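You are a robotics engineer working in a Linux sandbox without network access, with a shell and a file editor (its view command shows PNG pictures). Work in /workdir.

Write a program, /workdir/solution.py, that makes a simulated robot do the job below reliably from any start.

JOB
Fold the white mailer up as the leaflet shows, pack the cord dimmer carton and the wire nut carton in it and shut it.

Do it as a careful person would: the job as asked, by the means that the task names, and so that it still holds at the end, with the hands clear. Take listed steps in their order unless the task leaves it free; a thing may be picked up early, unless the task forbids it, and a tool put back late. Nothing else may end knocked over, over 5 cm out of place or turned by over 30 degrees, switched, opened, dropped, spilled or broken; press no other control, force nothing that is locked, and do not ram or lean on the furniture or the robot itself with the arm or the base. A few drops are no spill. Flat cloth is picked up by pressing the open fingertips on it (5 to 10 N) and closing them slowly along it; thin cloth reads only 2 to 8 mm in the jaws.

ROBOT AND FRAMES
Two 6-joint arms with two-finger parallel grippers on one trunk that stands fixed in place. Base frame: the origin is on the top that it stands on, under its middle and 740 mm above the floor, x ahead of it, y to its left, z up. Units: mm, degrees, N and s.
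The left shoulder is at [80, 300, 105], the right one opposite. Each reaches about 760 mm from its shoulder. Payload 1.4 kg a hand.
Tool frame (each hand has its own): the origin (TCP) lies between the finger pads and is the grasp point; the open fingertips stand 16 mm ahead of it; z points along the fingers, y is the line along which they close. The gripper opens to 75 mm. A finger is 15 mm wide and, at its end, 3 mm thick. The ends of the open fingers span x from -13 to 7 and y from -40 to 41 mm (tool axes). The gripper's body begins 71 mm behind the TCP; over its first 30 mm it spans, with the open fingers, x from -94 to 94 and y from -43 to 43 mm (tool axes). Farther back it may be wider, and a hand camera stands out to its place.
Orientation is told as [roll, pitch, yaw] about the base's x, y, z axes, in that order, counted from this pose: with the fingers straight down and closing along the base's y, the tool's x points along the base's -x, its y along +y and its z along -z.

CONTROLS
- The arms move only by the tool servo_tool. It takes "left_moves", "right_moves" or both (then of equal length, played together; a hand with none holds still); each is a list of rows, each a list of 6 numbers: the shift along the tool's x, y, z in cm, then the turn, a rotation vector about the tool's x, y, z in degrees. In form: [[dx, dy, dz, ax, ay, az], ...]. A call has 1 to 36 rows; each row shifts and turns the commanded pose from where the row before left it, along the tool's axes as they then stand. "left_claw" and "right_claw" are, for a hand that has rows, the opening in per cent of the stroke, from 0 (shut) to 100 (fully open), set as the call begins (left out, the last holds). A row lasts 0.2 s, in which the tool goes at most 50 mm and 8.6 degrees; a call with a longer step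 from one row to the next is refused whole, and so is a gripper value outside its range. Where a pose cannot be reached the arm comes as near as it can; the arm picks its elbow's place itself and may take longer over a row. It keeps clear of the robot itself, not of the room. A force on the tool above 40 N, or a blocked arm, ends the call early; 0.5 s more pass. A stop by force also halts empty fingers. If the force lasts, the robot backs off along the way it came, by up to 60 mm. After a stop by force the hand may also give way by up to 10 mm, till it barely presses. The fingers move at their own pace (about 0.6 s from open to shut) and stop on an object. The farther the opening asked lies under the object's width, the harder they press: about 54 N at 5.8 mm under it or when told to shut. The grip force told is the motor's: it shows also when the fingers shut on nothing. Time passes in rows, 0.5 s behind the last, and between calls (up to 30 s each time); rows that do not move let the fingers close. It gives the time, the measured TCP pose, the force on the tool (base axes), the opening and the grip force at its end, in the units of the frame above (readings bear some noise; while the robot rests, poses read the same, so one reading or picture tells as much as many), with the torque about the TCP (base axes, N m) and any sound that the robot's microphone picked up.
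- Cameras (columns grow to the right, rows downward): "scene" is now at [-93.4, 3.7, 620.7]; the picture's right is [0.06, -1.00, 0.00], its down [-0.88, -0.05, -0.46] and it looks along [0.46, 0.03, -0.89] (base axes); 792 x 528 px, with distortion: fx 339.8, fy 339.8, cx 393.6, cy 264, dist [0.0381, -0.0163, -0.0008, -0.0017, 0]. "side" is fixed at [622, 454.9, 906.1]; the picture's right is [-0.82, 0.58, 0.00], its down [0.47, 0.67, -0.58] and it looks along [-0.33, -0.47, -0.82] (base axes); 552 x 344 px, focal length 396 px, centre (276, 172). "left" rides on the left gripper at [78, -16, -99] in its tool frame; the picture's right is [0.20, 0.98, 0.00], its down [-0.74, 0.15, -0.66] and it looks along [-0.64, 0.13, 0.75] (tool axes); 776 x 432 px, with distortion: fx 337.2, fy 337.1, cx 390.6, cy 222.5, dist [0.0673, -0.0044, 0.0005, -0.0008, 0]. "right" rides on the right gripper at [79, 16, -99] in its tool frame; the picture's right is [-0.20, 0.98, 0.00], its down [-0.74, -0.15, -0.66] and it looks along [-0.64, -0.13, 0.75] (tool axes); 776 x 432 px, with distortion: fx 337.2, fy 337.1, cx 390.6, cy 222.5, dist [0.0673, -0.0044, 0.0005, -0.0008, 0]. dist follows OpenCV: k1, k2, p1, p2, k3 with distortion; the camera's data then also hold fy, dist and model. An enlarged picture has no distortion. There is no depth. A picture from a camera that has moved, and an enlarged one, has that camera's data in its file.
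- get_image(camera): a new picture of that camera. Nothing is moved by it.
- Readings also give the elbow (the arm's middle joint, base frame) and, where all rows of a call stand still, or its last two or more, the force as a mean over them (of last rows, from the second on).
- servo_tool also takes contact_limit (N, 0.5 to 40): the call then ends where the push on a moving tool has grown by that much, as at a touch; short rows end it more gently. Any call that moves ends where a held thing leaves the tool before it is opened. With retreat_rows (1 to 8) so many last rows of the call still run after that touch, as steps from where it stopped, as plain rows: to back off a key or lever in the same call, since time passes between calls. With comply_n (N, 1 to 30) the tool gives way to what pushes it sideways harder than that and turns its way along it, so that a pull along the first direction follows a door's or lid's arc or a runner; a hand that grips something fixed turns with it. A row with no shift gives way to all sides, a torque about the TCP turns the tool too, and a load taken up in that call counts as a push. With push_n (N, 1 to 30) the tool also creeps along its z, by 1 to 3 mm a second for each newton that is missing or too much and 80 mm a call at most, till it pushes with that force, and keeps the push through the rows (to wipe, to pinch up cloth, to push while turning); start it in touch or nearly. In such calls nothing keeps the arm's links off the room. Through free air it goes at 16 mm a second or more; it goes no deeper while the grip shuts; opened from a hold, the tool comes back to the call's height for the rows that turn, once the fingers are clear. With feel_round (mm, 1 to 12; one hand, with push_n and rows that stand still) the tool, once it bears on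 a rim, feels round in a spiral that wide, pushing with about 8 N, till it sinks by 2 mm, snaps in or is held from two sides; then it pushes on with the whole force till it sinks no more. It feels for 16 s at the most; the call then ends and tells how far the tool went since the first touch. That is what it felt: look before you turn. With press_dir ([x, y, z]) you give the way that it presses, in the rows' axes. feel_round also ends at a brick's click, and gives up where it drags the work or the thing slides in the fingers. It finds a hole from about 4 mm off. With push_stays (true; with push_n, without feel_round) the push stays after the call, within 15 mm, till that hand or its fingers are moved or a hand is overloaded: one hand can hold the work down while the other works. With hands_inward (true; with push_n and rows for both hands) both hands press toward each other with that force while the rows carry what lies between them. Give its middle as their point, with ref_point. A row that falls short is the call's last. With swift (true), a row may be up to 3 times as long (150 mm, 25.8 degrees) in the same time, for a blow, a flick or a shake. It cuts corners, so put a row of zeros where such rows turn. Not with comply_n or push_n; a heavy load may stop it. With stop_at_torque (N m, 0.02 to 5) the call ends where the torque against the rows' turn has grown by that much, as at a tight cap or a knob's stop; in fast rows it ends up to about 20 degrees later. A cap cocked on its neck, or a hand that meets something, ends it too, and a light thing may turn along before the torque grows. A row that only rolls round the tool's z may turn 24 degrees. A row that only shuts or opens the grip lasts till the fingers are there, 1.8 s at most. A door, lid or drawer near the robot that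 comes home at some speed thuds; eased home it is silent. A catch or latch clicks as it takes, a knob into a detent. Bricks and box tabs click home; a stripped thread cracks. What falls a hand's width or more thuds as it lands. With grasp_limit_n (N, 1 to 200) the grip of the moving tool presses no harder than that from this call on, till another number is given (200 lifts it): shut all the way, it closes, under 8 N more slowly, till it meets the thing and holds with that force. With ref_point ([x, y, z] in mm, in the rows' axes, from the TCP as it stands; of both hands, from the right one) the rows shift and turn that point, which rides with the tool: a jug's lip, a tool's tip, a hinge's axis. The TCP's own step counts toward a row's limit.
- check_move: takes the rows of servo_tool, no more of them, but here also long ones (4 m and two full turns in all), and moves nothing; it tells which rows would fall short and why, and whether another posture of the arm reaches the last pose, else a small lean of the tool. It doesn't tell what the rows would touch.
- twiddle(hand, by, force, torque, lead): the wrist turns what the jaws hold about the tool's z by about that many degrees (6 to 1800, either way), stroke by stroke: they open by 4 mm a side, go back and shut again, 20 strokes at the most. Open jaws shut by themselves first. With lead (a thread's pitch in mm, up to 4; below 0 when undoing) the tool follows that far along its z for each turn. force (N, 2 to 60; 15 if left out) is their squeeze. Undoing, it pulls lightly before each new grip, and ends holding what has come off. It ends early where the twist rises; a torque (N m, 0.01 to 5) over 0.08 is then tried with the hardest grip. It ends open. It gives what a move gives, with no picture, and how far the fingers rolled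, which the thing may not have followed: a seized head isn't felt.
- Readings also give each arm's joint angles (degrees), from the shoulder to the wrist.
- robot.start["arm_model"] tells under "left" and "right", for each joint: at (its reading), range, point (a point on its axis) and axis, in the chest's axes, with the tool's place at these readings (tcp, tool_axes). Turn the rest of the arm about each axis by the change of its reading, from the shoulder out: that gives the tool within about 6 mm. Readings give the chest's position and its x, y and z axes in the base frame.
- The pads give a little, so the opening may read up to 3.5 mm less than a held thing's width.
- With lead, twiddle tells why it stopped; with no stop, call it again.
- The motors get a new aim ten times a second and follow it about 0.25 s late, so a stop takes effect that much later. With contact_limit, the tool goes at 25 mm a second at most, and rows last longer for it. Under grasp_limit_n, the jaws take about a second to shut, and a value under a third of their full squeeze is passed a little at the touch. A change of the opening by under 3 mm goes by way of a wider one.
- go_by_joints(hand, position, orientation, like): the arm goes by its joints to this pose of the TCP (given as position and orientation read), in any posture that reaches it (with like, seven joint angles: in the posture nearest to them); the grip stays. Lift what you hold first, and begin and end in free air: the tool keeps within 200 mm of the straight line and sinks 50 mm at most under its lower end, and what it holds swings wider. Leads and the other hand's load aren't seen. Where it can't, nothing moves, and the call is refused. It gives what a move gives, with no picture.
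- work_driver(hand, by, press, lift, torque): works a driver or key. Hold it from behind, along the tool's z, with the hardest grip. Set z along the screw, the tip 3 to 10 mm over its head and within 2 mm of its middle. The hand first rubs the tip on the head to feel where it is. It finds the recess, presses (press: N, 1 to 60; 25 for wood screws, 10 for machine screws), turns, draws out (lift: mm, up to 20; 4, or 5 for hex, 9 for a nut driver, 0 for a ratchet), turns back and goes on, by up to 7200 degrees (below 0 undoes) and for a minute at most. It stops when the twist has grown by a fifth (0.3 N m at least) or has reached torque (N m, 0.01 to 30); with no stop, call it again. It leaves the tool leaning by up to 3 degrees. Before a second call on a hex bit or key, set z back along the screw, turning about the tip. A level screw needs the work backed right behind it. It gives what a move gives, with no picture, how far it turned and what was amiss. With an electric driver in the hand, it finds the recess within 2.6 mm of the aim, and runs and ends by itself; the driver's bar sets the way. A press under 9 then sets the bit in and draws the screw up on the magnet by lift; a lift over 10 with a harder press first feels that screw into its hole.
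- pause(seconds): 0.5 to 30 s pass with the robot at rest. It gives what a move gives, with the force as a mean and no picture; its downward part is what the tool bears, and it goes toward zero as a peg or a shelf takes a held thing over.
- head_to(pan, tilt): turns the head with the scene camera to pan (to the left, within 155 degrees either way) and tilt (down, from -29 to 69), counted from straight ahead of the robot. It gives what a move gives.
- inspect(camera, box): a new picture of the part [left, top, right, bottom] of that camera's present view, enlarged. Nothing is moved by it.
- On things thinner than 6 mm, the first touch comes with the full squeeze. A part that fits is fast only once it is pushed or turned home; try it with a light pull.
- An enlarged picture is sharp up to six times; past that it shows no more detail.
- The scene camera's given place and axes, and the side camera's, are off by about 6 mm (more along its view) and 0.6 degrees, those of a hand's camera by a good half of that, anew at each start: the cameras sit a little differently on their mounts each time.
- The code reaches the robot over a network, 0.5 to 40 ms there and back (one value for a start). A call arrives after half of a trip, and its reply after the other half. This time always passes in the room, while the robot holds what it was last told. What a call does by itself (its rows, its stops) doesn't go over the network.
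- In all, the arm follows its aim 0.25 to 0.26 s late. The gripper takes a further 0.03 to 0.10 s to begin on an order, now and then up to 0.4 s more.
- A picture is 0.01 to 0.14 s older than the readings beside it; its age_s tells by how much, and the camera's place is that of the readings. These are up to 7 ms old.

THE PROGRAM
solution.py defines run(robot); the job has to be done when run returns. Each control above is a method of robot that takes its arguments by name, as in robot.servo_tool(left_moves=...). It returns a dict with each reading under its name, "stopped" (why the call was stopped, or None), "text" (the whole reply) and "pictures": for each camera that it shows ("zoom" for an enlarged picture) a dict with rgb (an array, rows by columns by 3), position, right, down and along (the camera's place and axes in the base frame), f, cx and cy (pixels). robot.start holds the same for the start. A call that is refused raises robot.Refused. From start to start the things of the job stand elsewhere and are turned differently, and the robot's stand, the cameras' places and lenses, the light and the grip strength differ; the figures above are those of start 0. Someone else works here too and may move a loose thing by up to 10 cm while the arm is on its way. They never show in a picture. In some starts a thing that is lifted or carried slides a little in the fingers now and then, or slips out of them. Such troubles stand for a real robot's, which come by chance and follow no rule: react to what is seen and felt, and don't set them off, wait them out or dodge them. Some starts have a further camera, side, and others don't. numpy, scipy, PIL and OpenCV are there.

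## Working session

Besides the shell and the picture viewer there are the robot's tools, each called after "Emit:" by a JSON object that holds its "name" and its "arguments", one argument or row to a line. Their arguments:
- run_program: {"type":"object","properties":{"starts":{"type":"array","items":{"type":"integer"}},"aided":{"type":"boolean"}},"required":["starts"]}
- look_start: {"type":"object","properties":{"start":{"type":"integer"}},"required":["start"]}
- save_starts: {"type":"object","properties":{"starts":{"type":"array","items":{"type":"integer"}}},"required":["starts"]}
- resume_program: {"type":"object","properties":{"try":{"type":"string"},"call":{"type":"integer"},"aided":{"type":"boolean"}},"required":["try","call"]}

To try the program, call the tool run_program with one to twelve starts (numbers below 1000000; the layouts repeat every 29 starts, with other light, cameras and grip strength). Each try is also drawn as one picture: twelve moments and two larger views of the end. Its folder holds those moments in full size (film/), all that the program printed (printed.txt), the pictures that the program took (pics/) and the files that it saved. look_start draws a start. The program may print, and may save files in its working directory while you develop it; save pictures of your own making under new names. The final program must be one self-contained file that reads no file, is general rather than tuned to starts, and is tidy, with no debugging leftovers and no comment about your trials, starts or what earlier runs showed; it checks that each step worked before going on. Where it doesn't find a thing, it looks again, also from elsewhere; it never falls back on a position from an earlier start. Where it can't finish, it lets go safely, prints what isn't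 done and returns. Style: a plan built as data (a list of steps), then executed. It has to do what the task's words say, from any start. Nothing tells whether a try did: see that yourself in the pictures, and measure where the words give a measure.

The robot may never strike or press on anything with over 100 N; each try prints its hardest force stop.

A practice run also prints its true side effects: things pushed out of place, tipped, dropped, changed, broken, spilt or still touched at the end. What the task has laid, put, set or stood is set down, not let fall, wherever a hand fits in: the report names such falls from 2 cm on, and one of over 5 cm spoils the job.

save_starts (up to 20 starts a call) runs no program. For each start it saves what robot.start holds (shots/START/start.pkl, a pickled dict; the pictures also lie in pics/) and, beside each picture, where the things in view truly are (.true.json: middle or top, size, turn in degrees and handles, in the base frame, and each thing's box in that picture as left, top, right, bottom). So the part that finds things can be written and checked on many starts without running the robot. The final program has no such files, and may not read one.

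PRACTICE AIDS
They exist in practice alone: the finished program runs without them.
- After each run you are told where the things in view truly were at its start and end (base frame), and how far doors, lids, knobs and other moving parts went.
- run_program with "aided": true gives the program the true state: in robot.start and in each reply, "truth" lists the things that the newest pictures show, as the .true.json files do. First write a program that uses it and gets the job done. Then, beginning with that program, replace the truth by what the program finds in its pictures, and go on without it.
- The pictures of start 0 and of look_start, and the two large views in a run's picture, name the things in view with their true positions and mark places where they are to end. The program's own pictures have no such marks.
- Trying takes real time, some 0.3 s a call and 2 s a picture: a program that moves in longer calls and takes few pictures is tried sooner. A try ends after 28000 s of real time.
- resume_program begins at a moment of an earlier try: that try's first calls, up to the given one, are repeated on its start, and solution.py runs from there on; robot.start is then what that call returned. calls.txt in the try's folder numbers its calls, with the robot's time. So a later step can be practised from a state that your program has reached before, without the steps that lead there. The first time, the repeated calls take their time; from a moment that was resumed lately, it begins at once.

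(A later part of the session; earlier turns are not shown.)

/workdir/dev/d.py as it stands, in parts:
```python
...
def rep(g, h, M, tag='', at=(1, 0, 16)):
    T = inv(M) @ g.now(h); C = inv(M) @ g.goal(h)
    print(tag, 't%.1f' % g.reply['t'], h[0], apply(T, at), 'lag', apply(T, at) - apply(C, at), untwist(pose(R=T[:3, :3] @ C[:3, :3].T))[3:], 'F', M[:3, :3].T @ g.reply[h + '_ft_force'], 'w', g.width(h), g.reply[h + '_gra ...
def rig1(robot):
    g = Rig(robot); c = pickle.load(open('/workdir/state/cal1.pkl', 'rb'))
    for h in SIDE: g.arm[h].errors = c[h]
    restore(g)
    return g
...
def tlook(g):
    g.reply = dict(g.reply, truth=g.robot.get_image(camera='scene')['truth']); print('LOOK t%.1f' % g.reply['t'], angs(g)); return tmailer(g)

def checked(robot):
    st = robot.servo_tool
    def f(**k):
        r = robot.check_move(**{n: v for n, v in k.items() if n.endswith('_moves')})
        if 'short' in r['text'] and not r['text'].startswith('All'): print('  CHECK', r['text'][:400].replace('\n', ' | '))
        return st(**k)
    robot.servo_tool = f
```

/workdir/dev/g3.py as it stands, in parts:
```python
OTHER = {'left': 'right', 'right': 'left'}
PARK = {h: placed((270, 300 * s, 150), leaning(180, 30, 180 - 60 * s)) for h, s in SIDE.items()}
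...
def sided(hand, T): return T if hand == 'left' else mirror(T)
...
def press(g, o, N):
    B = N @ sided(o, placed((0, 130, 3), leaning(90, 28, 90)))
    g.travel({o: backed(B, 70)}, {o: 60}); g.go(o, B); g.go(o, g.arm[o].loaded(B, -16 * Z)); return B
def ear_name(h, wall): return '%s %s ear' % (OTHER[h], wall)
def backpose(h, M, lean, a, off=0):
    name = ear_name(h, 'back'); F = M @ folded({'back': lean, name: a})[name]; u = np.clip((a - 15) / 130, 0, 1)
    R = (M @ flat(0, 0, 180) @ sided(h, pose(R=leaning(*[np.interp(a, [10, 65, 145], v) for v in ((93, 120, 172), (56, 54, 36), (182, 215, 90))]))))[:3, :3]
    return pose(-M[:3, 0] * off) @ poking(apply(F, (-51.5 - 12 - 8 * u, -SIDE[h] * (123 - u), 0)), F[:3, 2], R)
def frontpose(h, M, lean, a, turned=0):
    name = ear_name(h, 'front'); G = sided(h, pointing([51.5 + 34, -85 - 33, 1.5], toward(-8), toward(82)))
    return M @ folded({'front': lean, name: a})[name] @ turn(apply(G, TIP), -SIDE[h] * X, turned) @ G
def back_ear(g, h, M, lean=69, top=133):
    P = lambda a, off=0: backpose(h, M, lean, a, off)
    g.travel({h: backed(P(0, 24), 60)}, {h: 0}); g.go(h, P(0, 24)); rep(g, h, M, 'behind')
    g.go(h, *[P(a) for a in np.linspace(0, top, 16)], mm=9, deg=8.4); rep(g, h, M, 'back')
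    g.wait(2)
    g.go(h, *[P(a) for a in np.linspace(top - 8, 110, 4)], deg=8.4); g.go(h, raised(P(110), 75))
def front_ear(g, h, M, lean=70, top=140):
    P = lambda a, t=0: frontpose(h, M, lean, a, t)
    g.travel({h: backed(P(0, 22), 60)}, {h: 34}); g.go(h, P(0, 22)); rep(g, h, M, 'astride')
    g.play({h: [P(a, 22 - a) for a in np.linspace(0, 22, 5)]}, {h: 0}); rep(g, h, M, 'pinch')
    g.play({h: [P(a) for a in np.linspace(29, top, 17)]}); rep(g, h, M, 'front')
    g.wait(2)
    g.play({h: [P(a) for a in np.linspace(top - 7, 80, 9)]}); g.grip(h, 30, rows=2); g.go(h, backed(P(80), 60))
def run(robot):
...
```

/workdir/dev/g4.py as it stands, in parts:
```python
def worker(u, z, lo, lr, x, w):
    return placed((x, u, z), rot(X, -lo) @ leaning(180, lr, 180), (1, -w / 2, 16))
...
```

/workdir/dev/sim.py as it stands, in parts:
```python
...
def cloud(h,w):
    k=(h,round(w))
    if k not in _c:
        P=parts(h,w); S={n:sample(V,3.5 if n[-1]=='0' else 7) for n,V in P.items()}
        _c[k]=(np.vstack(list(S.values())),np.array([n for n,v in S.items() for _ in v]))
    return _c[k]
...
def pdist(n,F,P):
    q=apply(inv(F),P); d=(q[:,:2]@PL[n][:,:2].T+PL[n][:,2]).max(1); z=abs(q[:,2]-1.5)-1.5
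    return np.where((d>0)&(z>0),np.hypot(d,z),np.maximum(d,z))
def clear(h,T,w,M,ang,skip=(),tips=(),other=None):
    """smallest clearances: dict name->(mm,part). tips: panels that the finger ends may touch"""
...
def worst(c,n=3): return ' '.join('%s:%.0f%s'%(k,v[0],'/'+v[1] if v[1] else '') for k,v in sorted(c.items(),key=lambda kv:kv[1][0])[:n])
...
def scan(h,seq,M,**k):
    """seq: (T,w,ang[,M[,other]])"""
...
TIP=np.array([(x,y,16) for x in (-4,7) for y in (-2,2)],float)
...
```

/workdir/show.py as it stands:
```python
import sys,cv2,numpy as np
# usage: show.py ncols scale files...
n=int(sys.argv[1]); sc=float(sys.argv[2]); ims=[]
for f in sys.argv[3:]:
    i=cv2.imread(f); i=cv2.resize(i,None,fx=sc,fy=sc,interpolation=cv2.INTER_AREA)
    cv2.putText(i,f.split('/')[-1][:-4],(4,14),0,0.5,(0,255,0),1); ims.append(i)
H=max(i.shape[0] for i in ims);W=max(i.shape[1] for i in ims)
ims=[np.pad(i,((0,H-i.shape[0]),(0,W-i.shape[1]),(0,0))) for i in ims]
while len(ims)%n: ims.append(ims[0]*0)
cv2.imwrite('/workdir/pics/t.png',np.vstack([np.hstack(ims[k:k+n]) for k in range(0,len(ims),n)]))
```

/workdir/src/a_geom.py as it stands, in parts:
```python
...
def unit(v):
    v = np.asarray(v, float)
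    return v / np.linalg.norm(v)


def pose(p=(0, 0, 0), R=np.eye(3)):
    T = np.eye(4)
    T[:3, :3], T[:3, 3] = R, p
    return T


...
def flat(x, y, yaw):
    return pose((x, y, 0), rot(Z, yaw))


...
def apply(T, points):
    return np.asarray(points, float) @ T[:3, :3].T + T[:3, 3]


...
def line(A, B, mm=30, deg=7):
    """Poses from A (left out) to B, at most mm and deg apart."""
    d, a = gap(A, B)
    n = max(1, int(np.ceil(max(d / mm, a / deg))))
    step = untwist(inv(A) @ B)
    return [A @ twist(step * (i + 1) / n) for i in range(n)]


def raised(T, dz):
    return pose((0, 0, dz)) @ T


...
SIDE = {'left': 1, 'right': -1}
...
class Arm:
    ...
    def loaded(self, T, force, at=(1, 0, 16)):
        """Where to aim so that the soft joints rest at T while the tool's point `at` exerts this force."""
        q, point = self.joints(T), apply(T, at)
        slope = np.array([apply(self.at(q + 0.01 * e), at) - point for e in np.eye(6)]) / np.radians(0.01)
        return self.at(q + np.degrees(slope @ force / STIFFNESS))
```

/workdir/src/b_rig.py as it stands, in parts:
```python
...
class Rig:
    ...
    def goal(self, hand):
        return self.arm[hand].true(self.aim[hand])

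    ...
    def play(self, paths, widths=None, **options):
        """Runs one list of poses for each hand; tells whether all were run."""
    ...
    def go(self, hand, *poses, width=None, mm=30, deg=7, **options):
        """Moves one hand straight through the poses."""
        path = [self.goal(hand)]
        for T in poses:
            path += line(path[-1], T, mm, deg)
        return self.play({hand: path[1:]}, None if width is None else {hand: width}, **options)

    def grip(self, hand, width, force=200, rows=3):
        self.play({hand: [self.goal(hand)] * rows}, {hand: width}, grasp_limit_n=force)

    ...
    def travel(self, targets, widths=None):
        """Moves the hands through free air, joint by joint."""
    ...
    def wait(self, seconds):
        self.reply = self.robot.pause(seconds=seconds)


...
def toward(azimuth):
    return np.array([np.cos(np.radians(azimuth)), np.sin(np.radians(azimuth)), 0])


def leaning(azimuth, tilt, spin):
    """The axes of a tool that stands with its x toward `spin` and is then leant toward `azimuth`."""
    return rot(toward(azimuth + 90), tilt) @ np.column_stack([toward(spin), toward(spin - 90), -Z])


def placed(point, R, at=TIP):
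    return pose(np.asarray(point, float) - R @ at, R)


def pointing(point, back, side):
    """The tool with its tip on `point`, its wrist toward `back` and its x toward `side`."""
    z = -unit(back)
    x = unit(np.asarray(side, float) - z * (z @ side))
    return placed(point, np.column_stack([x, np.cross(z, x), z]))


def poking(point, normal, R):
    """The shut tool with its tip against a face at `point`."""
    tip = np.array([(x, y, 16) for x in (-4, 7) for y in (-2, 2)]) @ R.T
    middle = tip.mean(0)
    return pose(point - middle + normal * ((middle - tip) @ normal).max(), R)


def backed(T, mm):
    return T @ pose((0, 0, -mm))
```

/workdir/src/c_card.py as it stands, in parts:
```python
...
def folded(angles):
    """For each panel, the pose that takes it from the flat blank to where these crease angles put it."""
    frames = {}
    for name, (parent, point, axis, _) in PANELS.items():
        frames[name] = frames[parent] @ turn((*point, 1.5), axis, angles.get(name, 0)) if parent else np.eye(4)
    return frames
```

Emit:
{"name": "resume_program", "arguments": {
  "try": "047_start1",
  "call": 176,
  "aided": true
}}

```text
start 1: the program ran to its end; ended at 256 s after 60 calls; force stops 0; side effects: pm box left inner is still touched; picture: runs/049_start1/film.png
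truly, at the start (base frame, mm): white mailer middle [296.0, 7.0, 2.0], turned 95.0 degrees; cord dimmer carton middle [250.0, 429.0, 9.0], turned 46.0 degrees; white mailer inside top [292.0, 7.0, 3.0], turned 95.0 degrees; wire nut carton middle [250.0, -322.0, 9.0], turned -56.0 degrees; white mailer left inner wall middle [314.0, -181.0, 2.0], turned to -0.0 degrees (shut 90.0, open 0.0); white mailer left wall top middle [311.0, -147.0, 2.0], turned to -0.0 degrees (shut 90.0, open 0.0); yellow t-shirt middle [50.0, 578.0, 35.0], its own corners (two of the hem, then the upper outer ends) [[77.0, 536.0, 1.0], [40.0, 576.0, 1.0], [77.0, 691.0, 1.0], [86.0, 608.0, 1.0]], the middle of its top edge [71.0, 610.0, 58.0], 16% lying open; white mailer left front ear middle [388.0, -92.0, 2.0], turned to -0.0 degrees (shut 90.0, open 0.0); white mailer left outer wall middle [308.0, -112.0, 2.0], turned to -0.0 degrees (shut 90.0, open 0.0); white mailer left back ear middle [225.0, -108.0, 2.0], turned to 0.0 degrees (shut 90.0, open 0.0); white mailer right inner wall middle [278.0, 195.0, 2.0], turned to -0.0 degrees (shut 90.0, open 0.0); white mailer front wall middle [378.0, 15.0, 2.0], turned to 0.0 degrees (shut 90.0, open 0.0); white mailer left lid wing middle [142.0, -108.0, 2.0], turned to 0.0 degrees (shut 90.0, open 0.0); white mailer right wall top middle [281.0, 161.0, 2.0], turned to -0.0 degrees (shut 90.0, open 0.0); white mailer back wall middle [213.0, -1.0, 2.0], turned to -0.0 degrees (shut 90.0, open 0.0); white mailer right outer wall middle [285.0, 127.0, 2.0], turned to -0.0 degrees (shut 90.0, open 0.0)
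truly, at the end (base frame, mm): white mailer middle [282.0, -5.0, 2.0], turned -84.0 degrees; cord dimmer carton middle [250.0, 429.0, 9.0], turned 46.0 degrees; white mailer inside top [286.0, -5.0, 3.0], turned -84.0 degrees; wire nut carton middle [250.0, -322.0, 9.0], turned -56.0 degrees; white mailer left inner wall middle [274.0, 73.0, 69.0], turned to 75.1 degrees (shut 90.0, open 0.0); white mailer left wall top middle [271.0, 104.0, 64.0], turned to 32.4 degrees (shut 90.0, open 0.0); white mailer left front ear middle [233.0, 79.0, 37.0], turned to 80.9 degrees (shut 90.0, open 0.0); white mailer left outer wall middle [272.0, 94.0, 31.0], turned to 69.6 degrees (shut 90.0, open 0.0); white mailer right lid wing middle [373.0, -97.0, 110.0], turned to 0.2 degrees (shut 90.0, open 0.0); white mailer left back ear middle [311.0, 85.0, 36.0], turned to 85.5 degrees (shut 90.0, open 0.0); white mailer right back ear middle [329.0, -89.0, 36.0], turned to 80.8 degrees (shut 90.0, open 0.0); white mailer right front ear middle [249.0, -105.0, 36.0], turned to 60.6 degrees (shut 90.0, open 0.0); white mailer front wall middle [220.0, -11.0, 31.0], turned to 70.3 degrees (shut 90.0, open 0.0); white mailer lid middle [363.0, 3.0, 110.0], turned to -0.4 degrees (shut 90.0, open 0.0); white mailer left lid wing middle [353.0, 103.0, 110.0], turned to 1.2 degrees (shut 90.0, open 0.0); white mailer right outer wall middle [294.0, -124.0, 2.0], turned to 0.5 degrees (shut 90.0, open 0.0)
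truly, parts that move: white mailer left inner wall turns from 90 (shut) to 0 (open) degrees: -0 at the start, -0 to 123 on the way, 75.1 at the end; white mailer left wall top turns from 90 (shut) to 0 (open) degrees: -0 at the start, -0 to 57.2 on the way, 32.4 at the end; white mailer left front ear turns from 90 (shut) to 0 (open) degrees: -0 at the start, -0 to 89.9 on the way, 80.9 at the end; white mailer left outer wall turns from 90 (shut) to 0 (open) degrees: -0 at the start, -0 to 90.4 on the way, 69.6 at the end; white mailer left back ear turns from 90 (shut) to 0 (open) degrees: 0 at the start, 0 to 93.8 on the way, 85.5 at the end; white mailer right inner wall turns from 90 (shut) to 0 (open) degrees: -0 at the start, -0.1 to -0 on the way, -0.1 at the end; white mailer front wall turns from 90 (shut) to 0 (open) degrees: 0 at the start, 0 to 92.8 on the way, 70.3 at the end; white mailer left lid wing turns from 90 (shut) to 0 (open) degrees: 0 at the start, 0 to 1.2 on the way, 1.2 at the end
ea=76.5 lewato=24.3 frwa=69.9 leouwa=45.5 lefrea=77.6 lebaea=85.4 ribaea=87.0
touch t237.7 r [ 5.8 95.3 58.9] lag [  0.5 -12.8  17. ] [-6.2  1.1  2.1] F [ 1.2  1.6 12.5] w 68.2 0.1  M ([289.0, 0.0, 2.0], -87.0, 0) leinwa=17.1 rifrea=61.7 ribaea=87.7 lewato=24.3 leouwa=45.1 frwa=55.1 bawa=72.6 lefrea=77.5
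54 t238.9 r [ 6.2 96.2 56.4] lag [ -0.8 -16.   21.9] [-7.9  0.4  1.6] F [ 0.5  2.8 14.7] w 53.8 0.0  M ([289.0, 0.0, 2.0], -87.0, 0) rifrea=60.3 leinwa=17.1 ribaea=86.2 lewato=24.3 leouwa=45.1 frwa=62.4 bawa=75.6 lefrea=77.5
42 t240.2 r [ 4.7 95.8 54.6] lag [ -2.4 -16.4  23.1] [-7.9  0.8  1.3] F [-0.2  5.1 17.2] w 41.0 0.1  M ([289.0, 0.0, 2.0], -87.0, 0) rifrea=60.0 leinwa=17.1 ribaea=86.2 lewato=24.3 leouwa=45.1 frwa=70.7 bawa=76.3 lefrea=77.5
30 t241.4 r [ 1.7 97.4 48.7] lag [ -5.4 -14.8  20.1] [-7.1  1.4  1.1] F [ 1.4  4.1 14.6] w 29.3 0.1  M ([287.0, 3.0, 5.0], -87.0, 2) rifrea=56.5 ribaea=84.8 leinwa=17.1 lewato=24.3 leouwa=43.0 frwa=82.6 bawa=74.6 lefrea=77.7
18 t242.7 r [ 1.5 98.6 43.4] lag [ -5.6 -13.6  17.8] [-6.5  1.2  0.6] F [-1.   0.8 13.2] w 18.5 0.1  M ([286.0, 3.0, 6.0], -88.0, 3) rifrea=53.9 ribaea=84.9 leinwa=17.1 riouwa=3.0 lewato=24.2 leouwa=40.2 frwa=91.5 bawa=74.5 lefrea=86.7
over t246.3 l [  0.2 -67.8  64.1] lag [0.2 2.3 2.6] [ 0.3  0.  -0.2] F [1.5 0.1 2.1] w 50.4 0.2  M ([287.0, 3.0, 3.0], -88.0, 1) lewato=56.0 leinwa=37.8 ribaea=84.9 rifrea=53.6 leouwa=90.4 lefrea=89.9 lebaea=93.8 frwa=92.7
down t248.7 l [-10.5 -66.1  23.1] lag [-1.5 -0.1  1.1] [-0.4  0.8  0.2] F [-0.  -0.2 -0.5] w 52.8 1.6  M ([288.0, 2.0, 3.0], -89.0, 1) leinwa=81.4 leouwa=89.9 lefrea=89.5 lewato=57.2 lebaea=93.0 ribaea=84.9 rifrea=55.9 frwa=91.4 bawa=74.5
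light t249.6 l [-10.9 -73.5  20.7] lag [-1.9  1.5  0.7] [0.2 0.8 0.4] F [-0.9  0.9  1. ] w 32.2 1.8  M ([287.0, 0.0, 5.0], -89.0, 3) leinwa=103.3 leouwa=89.1 lefrea=89.4 lebaea=89.2 lewato=54.2 ribaea=85.1 rifrea=58.5 frwa=91.4 bawa=74.7
squeeze t252.4 l [ -9.3 -85.6  19.5] lag [-0.3 -0.6 -0.5] [-0.8  0.5 -0.2] F [-0.6  2.4  0.7] w 8.4 56.3  M ([286.0, 1.0, 5.0], -89.0, 2) leouwa=90.4 leinwa=122.8 lefrea=89.9 lebaea=90.0 lewato=56.5 ribaea=83.8 rifrea=57.2 frwa=91.4 bawa=75.1
t: 252.4
left_position: [281.9, 81.7, 34.2]
left_orientation: [-0.6, -40.5, 0.6]
left_ft_force: [0.6, -2.4, 0.7]
left_mean force: [1.1, -3.13, -0.01]
left_moment: [0.61, -0.09, 0.17]
left_width: 8.4
l
LOOK t256.2 M ([282.0, -5.0, 2.0], -84.0, 0) leinwa=75.1 lewato=32.4 lefrea=80.9 leouwa=69.6 lebaea=85.5 ribaea=80.8 rifrea=60.6 frwa=70.3
```

```bash
cd /workdir; R=runs/049_start1; head -4 $R/printed.txt | cut -c1-260; python show.py 3 0.75 $(ls $R/pics/*zoom.png) $(ls $R/pics/*side.png | head -1);  python - <<'E'
import cv2,glob
a=cv2.imread('/workdir/pics/t.png'); cv2.imwrite('/workdir/pics/t.png',a[:400])
E
```

```text
restored /workdir/runs/047_start1/aims.pkl 206.6
over t222.9 l [  0.8 -43.8  70.9] lag [0.8 2.2 2.9] [ 0.9 -0.1 -0.1] F [ 0.7 -0.9  2.5] w 0.0 43.8  M ([284.0, -4.0, 2.0], -90.0, 0) leinwa=40.3 frwa=84.2 lewato=52.8 rifrea=76.5 leouwa=90.1 lefrea=89.6 lebaea=90.1 bawa=67.3 ribaea=87.0
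LOOK t229.1 M ([287.0, 0.0, 2.0], -89.0, 0) leinwa=17.2 rifrea=76.5 lewato=24.3 frwa=69.9 leouwa=45.5 lefrea=77.6 lebaea=85.4 ribaea=87.0
touch t237.7 r [ 5.8 95.3 58.9] lag [  0.5 -12.8  17. ] [-6.2  1.1  2.1] F [ 1.2  1.6 12.5] w 68.2 0.1  M ([289.0, 0.0, 2.0], -87.0, 0) leinwa=17.1 rifrea=61.7 ribaea=87.7 lewato=24.3 leouwa=45.1 frwa=55.1 bawa=72.6 lefrea=77.5
```

View /workdir/pics/t.png

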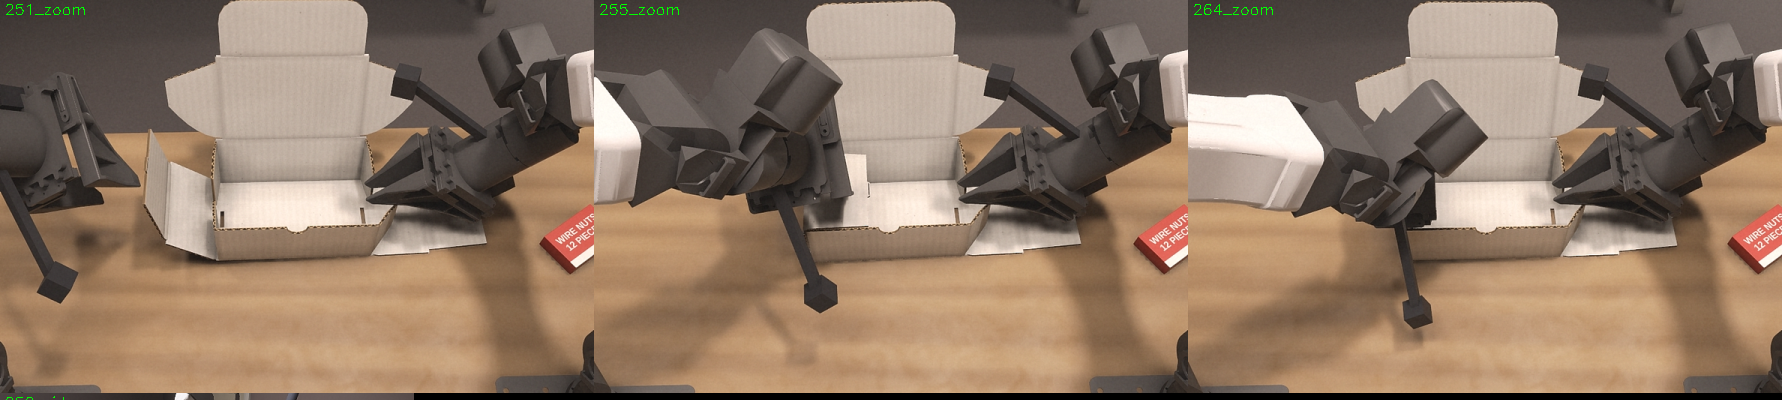

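```bash
cd /workdir
cat > dev/s16.py <<'E'
exec(open('/workdir/dev/sim.py').read()); TIP=(1,0,16); exec(open('/workdir/dev/g3.py').read()); exec(open('/workdir/dev/g4.py').read())
M=flat(287,0,180); N=M@flat(0,0,180); h='left'; o='right'
ears={a+b:80 for a in ('left ','right ') for b in ('front ear','back ear')}
def lidgrip(lean,d,y,t,sx):
    F=flat(0,0,180)@folded({'back':lean})['back']
    return F@pointing([-114.5-d,-y,1.5],toward(270-t),toward(270-t+90*sx))
W=N@worker(41,22,0,41,9,50)
for sx in (1,-1):
  for d,y,t in ((30,66,10),(30,66,20),(25,66,30),(45,66,20),(15,62,25),(60,66,30)):
    r=[]
    for lean in (68,90):
        H=N@sided(o,lidgrip(lean,d,y,t,sx)); base={'front':82,'back':lean,**ears}
        c=clear(o,H,3,M,base,skip=('lid','left wing','flap'),other=(W,50))
        P,Nn=cloud(o,3); P=apply(H,P[Nn=='body']); c['bodywing']=(pdist('left wing',M@folded(base)['left wing'],P).min(),''); r.append(worst(c,3))
    print(sx,d,y,t,r)
E
python dev/s16.py
```

```text
1 30 66 10 ['bodywing:6 joints:9 left inner:12/cam', 'bodywing:6 left inner:9/cam table:12/cam']
1 30 66 20 ['bodywing:1 joints:17 back:24/f+0', 'bodywing:1 joints:23 back:24/f+0']
1 25 66 30 ['bodywing:0 back:20/f-0 left back ear:25/f-0', 'bodywing:0 back:20/f+0 left back ear:25/f-0']
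1 45 66 20 ['bodywing:7 joints:17 back:39/f-0', 'bodywing:7 joints:23 back:39/f+0']
1 15 62 25 ['bodywing:-2 back:10/f-0 left back ear:17/f-0', 'bodywing:-2 back:10/f+0 left back ear:17/f-0']
1 60 66 30 ['bodywing:20 joints:25 back:55/f+0', 'bodywing:20 joints:33 back:55/f+0']
-1 30 66 10 ['joints:-22 table:-4/body left outer:9/f+2', 'joints:-16 left top:9/f-2 back:9/f+0']
-1 30 66 20 ['joints:3 bodywing:6 table:12/body', 'joints:2 bodywing:6 back:13/f+0']
-1 25 66 30 ['bodywing:-1 joints:9 back:14/f+0', 'bodywing:-1 joints:7 back:14/f+0']
-1 45 66 20 ['joints:3 bodywing:6 back:25/f+1', 'joints:2 bodywing:6 back:25/f+1']
-1 15 62 25 ['bodywing:-1 back:4/f+0 joints:5', 'bodywing:-1 joints:3 back:4/f+0']
-1 60 66 30 ['joints:10 bodywing:12 back:44/f+1', 'joints:7 bodywing:12 back:44/f+1']
```

```bash
cd /workdir; cat > dev/s13.py <<'E'
exec(open('/workdir/dev/sim.py').read()); TIP=(1,0,16); exec(open('/workdir/dev/g3.py').read())
M=flat(285,0,180); N=M@flat(0,0,180); h='left'
B=N@sided(OTHER[h],placed((0,130,3),leaning(90,28,90)))
base={'front':82,'back':70}; name=ear_name(h,'back'); P=lambda a,o=0: backpose(h,M,70,a,o)
for a in range(60,140,12): print(a,worst(clear(h,P(a),0,M,{**base,name:a},other=(B,60),tips=(name,'floor','right outer')),4))
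print('B',worst(clear('right',B,60,M,base,tips=('left outer',))))
base[name]=77; name=ear_name(h,'front'); P=lambda a,t=0: frontpose(h,M,82,a,t)
sc=lambda tag,Ts,w,ang,**k: print(tag,worst(scan(h,[(T,w,a,None,(B,60)) for T,a in zip(Ts,ang if isinstance(ang,list) else [ang]*99)],M,**k),4))
sc('app',line(backed(P(0,22),60),P(0,22),10),34,base)
A=(22,60,90,120,140); sc('fold',[P(a) for a in A],3,[{**base,name:a} for a in A],skip=(name,))
G = pointing([51.5 + 35, 66, 1.5], toward(30), toward(120)); K=flat(305,-10,0)
for a in (120,130,141): print(a,worst(clear(h,K@folded({'front':a})['front']@G,3,K,{'front':a,'back':70},skip=('front','left front ear'))))
E
python dev/s13.py
```

```text
60 right back ear:14/f-1 joints:21 right inner:30/body table:32/body
72 right back ear:14/f-1 joints:20 back:32/f-0 right wing:35/body
84 right back ear:12/f-1 joints:22 right wing:32/f-2 back:32/f+0
96 right back ear:10/f-1 joints:27 back:32/f+0 right wing:34/f+2
108 right back ear:10/f+1 front:21/body right front ear:23/body back:30/f+0
120 right back ear:10/f+1 front:12/body right front ear:19/cam back:27/f+0
132 front:10/body right back ear:10/f+1 right front ear:19/cam back:23/f+0
B left top:13/f-0 left front ear:15/f+1 left back ear:18/f-0
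app right front ear:10/f+0@6 joints:16/@6 front:23/f-0@6 right outer:34/f+0@6
fold hand:3/@4 flap:11/arm@2 front:12/f-0@4 right wing:15/body@1
120 lid:23/body floor:24/f-0 left wing:27/body
130 left wing:-4/arm lid:-1/body flap:13/arm
141 left wing:-22/arm lid:-15/arm flap:-12/arm
```

```bash
cd /workdir; python - <<'E'
s=open('dev/g3.py').read()
s=s.replace("placed((0, 130, 3), leaning(90, 28, 90))","placed((0, 180, 3), leaning(90, 20, 90))").replace("{o: 60}); g.go(o, B); g.go(o, g.arm[o].loaded(B, -16 * Z))","{o: 66}); g.go(o, B); g.go(o, g.arm[o].loaded(B, -22 * Z))")
s=s.replace("def front_ear(g, h, M, lean=70, top=140):","def front_ear(g, h, M, lean=78, top=140):")
s=s.replace("""    g.play({h: [P(a) for a in np.linspace(top - 7, 80, 9)]}); g.grip(h, 30, rows=2); g.go(h, backed(P(80), 60))""","""    g.go(h, *[P(a) for a in np.linspace(top - 7, 80, 9)], frontpose(h, M, 88, 80), frontpose(h, M, 84, 78)); g.grip(h, 30, rows=2); g.go(h, backed(g.goal(h), 60))""")
s=s[:s.index('def run')]+'''def wallpose(h, M, a, off=0):
    F = M @ folded({'front': a})['front']; R = (M @ flat(0, 0, 180) @ sided(h, pose(R=leaning(150, np.interp(a, [70, 120], [34, 16]), 95))))[:3, :3]
    return poking(apply(F, (51.5 + 52, -SIDE[h] * 35, -off)), F[:3, 2], R), F[:3, 2]
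def set_front(g, h, M, lean=70):
    P = lambda a, off=0: wallpose(h, M, a, off)[0]
    g.travel({h: raised(P(lean, 18), 50)}, {h: 0}); g.go(h, P(lean, 18), P(lean), *[P(a) for a in np.linspace(lean + 10, 140, 8)]); rep(g, h, M, 'wall')
    for F in (8, 14, 20):
        T, n = wallpose(h, M, 142 + F / 4); g.go(h, g.arm[h].loaded(T, F * unit(n - 0.5 * Z))); rep(g, h, M, F)
    g.wait(9); rep(g, h, M, 'held')
    g.go(h, *[P(a) for a in np.linspace(135, 75, 7)], P(75, 10), raised(P(75, 10), 50)); tlook(g)
def run(robot):
    g = rig1(robot); checked(robot); M = tlook(g); N = M @ flat(0, 0, 180)
    for h in SIDE:
        o = OTHER[h]; g.travel({h: PARK[h]}); B = press(g, o, N)
        if h == 'left': set_front(g, h, M)
        back_ear(g, h, M); front_ear(g, h, M)
        g.go(o, B, backed(B, 70))
    g.travel(PARK); tlook(g)
'''
s=s.replace("; rep(g, h, M, 'behind')","").replace("; rep(g, h, M, 'astride')","").replace("; rep(g, h, M, 'pinch')","")
open('dev/g3.py','w').write(s)
E
cat > dev/s13.py <<'E'
exec(open('/workdir/dev/sim.py').read()); TIP=(1,0,16); exec(open('/workdir/dev/g3.py').read())
M=flat(285,0,180); N=M@flat(0,0,180); h='left'
B=N@sided(OTHER[h],placed((0,180,3),leaning(90,20,90)))
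for a in (70,90,110,142): print(a,worst(clear(h,wallpose(h,M,a)[0],0,M,{'front':a,'back':70},other=(B,66),tips=('front',)),4),worst(clear('right',B,66,M,{'front':a,'back':70},tips=('left inner',)),2))
E
python dev/s13.py; ./mk.sh src/a_geom.py src/b_rig.py src/c_card.py dev/d.py dev/g1.py dev/g3.py
```

```text
70 front:18/f+1 right front ear:31/f+1 joints:47 floor:49/f-0 left top:17/f+0 left outer:23/f+0
90 front:20/f+1 right front ear:33/f+1 floor:48/f-0 joints:50 left top:17/f+0 left front ear:23/f+1
110 front:22/f+1 right front ear:39/f+1 joints:43 floor:46/f-0 left top:17/f+0 left front ear:22/f+1
142 front:26/f+1 floor:29/f-0 right front ear:43/f+0 joints:43 left top:17/f+0 left outer:23/f+0
```

Emit:
{"name": "resume_program", "arguments": {
  "try": "042_start1",
  "call": 97,
  "aided": true
}}

```text
start 1: the program ran to its end; ended at 226 s after 90 calls; force stops 0; side effects: none; picture: runs/050_start1/film.png
truly, at the start (base frame, mm): white mailer middle [296.0, 7.0, 2.0], turned 95.0 degrees; cord dimmer carton middle [250.0, 429.0, 9.0], turned 46.0 degrees; white mailer inside top [292.0, 7.0, 3.0], turned 95.0 degrees; wire nut carton middle [250.0, -322.0, 9.0], turned -56.0 degrees; white mailer left inner wall middle [314.0, -181.0, 2.0], turned to -0.0 degrees (shut 90.0, open 0.0); white mailer left wall top middle [311.0, -147.0, 2.0], turned to -0.0 degrees (shut 90.0, open 0.0); yellow t-shirt middle [50.0, 578.0, 35.0], its own corners (two of the hem, then the upper outer ends) [[77.0, 536.0, 1.0], [40.0, 576.0, 1.0], [77.0, 691.0, 1.0], [86.0, 608.0, 1.0]], the middle of its top edge [71.0, 610.0, 58.0], 16% lying open; white mailer left front ear middle [388.0, -92.0, 2.0], turned to -0.0 degrees (shut 90.0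, open 0.0); white mailer left outer wall middle [308.0, -112.0, 2.0], turned to -0.0 degrees (shut 90.0, open 0.0); white mailer left back ear middle [225.0, -108.0, 2.0], turned to 0.0 degrees (shut 90.0, open 0.0); white mailer right inner wall middle [278.0, 195.0, 2.0], turned to -0.0 degrees (shut 90.0, open 0.0); white mailer front wall middle [378.0, 15.0, 2.0], turned to 0.0 degrees (shut 90.0, open 0.0); white mailer left lid wing middle [142.0, -108.0, 2.0], turned to 0.0 degrees (shut 90.0, open 0.0); white mailer right wall top middle [281.0, 161.0, 2.0], turned to -0.0 degrees (shut 90.0, open 0.0); white mailer back wall middle [213.0, -1.0, 2.0], turned to -0.0 degrees (shut 90.0, open 0.0); white mailer right outer wall middle [285.0, 127.0, 2.0], turned to -0.0 degrees (shut 90.0, open 0.0)
truly, at the end (base frame, mm): white mailer middle [284.0, -3.0, 2.0], turned -90.0 degrees; cord dimmer carton middle [250.0, 429.0, 9.0], turned 46.0 degrees; white mailer inside top [288.0, -3.0, 3.0], turned -90.0 degrees; wire nut carton middle [250.0, -322.0, 9.0], turned -56.0 degrees; white mailer right inner wall middle [284.0, -192.0, 2.0], turned to 0.7 degrees (shut 90.0, open 0.0); white mailer left inner wall middle [284.0, 186.0, 2.0], turned to 0.7 degrees (shut 90.0, open 0.0); white mailer right wall top middle [284.0, -158.0, 2.0], turned to -0.2 degrees (shut 90.0, open 0.0); white mailer left wall top middle [284.0, 152.0, 2.0], turned to -0.2 degrees (shut 90.0, open 0.0); white mailer right lid wing middle [379.0, -103.0, 105.0], turned to 0.2 degrees (shut 90.0, open 0.0); white mailer right outer wall middle [284.0, -123.0, 2.0], turned to 0.2 degrees (shut 90.0, open 0.0); white mailer left lid wing middle [380.0, 97.0, 105.0], turned to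 -1.4 degrees (shut 90.0, open 0.0); white mailer right front ear middle [251.0, -93.0, 34.0], turned to 77.3 degrees (shut 90.0, open 0.0); white mailer left outer wall middle [284.0, 117.0, 2.0], turned to -0.0 degrees (shut 90.0, open 0.0); white mailer left front ear middle [251.0, 87.0, 34.0], turned to 77.5 degrees (shut 90.0, open 0.0); white mailer right back ear middle [326.0, -91.0, 38.0], turned to 81.5 degrees (shut 90.0, open 0.0); white mailer left back ear middle [326.0, 86.0, 38.0], turned to 80.6 degrees (shut 90.0, open 0.0)
truly, parts that move: white mailer left inner wall turns from 90 (shut) to 0 (open) degrees: -0 at the start, -0 to 1.2 on the way, 0.7 at the end; white mailer left wall top turns from 90 (shut) to 0 (open) degrees: -0 at the start, -0.6 to 0.8 on the way, -0.2 at the end; white mailer left front ear turns from 90 (shut) to 0 (open) degrees: -0 at the start, -25.3 to 139.7 on the way, 77.5 at the end; white mailer left outer wall turns from 90 (shut) to 0 (open) degrees: -0 at the start, -2.4 to 0.3 on the way, -0 at the end; white mailer left back ear turns from 90 (shut) to 0 (open) degrees: 0 at the start, 0 to 144.9 on the way, 80.6 at the end; white mailer right inner wall turns from 90 (shut) to 0 (open) degrees: -0 at the start, -0 to 0.7 on the way, 0.7 at the end; white mailer front wall turns from 90 (shut) to 0 (open) degrees: 0 at the start, 0 to 147.3 on the way, 84.5 at the end; white mailer left lid wing turns from 90 (shut) to 0 (open) degrees: 0 at the start, -1.5 to 1.3 on the way, -1.4 at the end
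restored /workdir/runs/042_start1/aims.pkl 119.4
LOOK t119.4 M ([287.0, -3.0, 2.0], -90.0, 0) frwa=69.9 bawa=69.2
wall t130.5 l [ 18.2 -35.7  35.8] lag [ 6.5 -1.1  0.6] [-0.1 -1.7  0.4] F [ 3.4 -0.8  2.4] w 0.0 40.2  M ([287.0, -3.0, 2.0], -90.0, 0) frwa=135.2 bawa=69.2
8 t131.2 l [ 15.1 -35.9  32.5] lag [ 9.9 -2.   2.1] [-0.2 -2.6  0.3] F [ 5.8  0.4 10.8] w 0.0 40.6  M ([287.0, -3.0, 2.0], -90.0, 0) frwa=139.2 lefrea=-3.5 rifrea=-3.5 bawa=69.2
14 t132.0 l [ 14.  -36.2  30.9] lag [12.1 -2.5  3.3] [-0.2 -2.8  0.3] F [ 6.   0.4 12.2] w 0.0 40.5  M ([287.0, -3.0, 2.0], -90.0, 0) frwa=141.4 lefrea=-7.9 rifrea=-7.9 bawa=69.2
20 t132.7 l [ 12.6 -35.9  29. ] lag [13.1 -2.3  4.5] [ 0.  -3.2  0.3] F [ 7.7 -0.1 15.8] w 0.0 40.4  M ([287.0, -3.0, 2.0], -90.0, 0) frwa=143.8 lefrea=-13.0 rifrea=-13.0 bawa=69.2
held t142.2 l [ 11.  -35.8  27.4] lag [11.5 -2.2  2.8] [ 0.  -3.1  0.4] F [4.4 1.  8.1] w 0.0 40.9  M ([287.0, -3.0, 2.0], -90.0, 0) frwa=147.3 lefrea=-25.3 rifrea=-25.3 bawa=69.2
LOOK t144.8 M ([287.0, -3.0, 2.0], -90.0, 0) frwa=87.5 rifrea=-10.4 lefrea=-10.4 bawa=69.2
back t155.6 l [-34.7 -60.2  27.8] lag [ 0.1 -2.9 -1. ] [-0.7 -0.2  0.2] F [ 0.4 -2.   1.1] w 0.0 40.7  M ([287.0, -3.0, 2.0], -90.0, 0) lebaea=144.7 bawa=71.0 lefrea=-10.4 rifrea=-10.4 frwa=87.5
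front t171.8 l [ 39.7 -59.5  38.8] lag [ 1.9  0.3 -0.3] [-0.2 -0.5  0.5] F [ 1.2 -2.1  0.1] w 1.9 57.4  M ([285.0, -3.0, 2.0], -90.0, 0) lefrea=139.7 frwa=78.1 lebaea=80.7 rifrea=-10.4 bawa=68.4
back t197.7 r [-34.1  60.9  27.9] lag [ 0.7  3.5 -0.9] [ 0.4 -0.3 -0.2] F [1.2 1.  0.3] w 0.0 44.2  M ([285.0, -3.0, 2.0], -90.0, 0) ribaea=145.9 bawa=70.2 rifrea=-10.4 lefrea=77.6 frwa=84.4 lebaea=80.7
front t213.7 r [39.1 58.7 39. ] lag [ 1.3 -1.  -0.2] [-0.2 -0.6 -0.7] F [-0.  -0.3  0.8] w 1.9 57.0  M ([284.0, -3.0, 3.0], -90.0, 0) rifrea=139.1 frwa=78.4 ribaea=81.5 lefrea=77.5 lebaea=80.7 bawa=67.3
LOOK t225.5 M ([284.0, -3.0, 2.0], -90.0, 0) rifrea=77.3 lefrea=77.5 ribaea=81.5 lebaea=80.6
```

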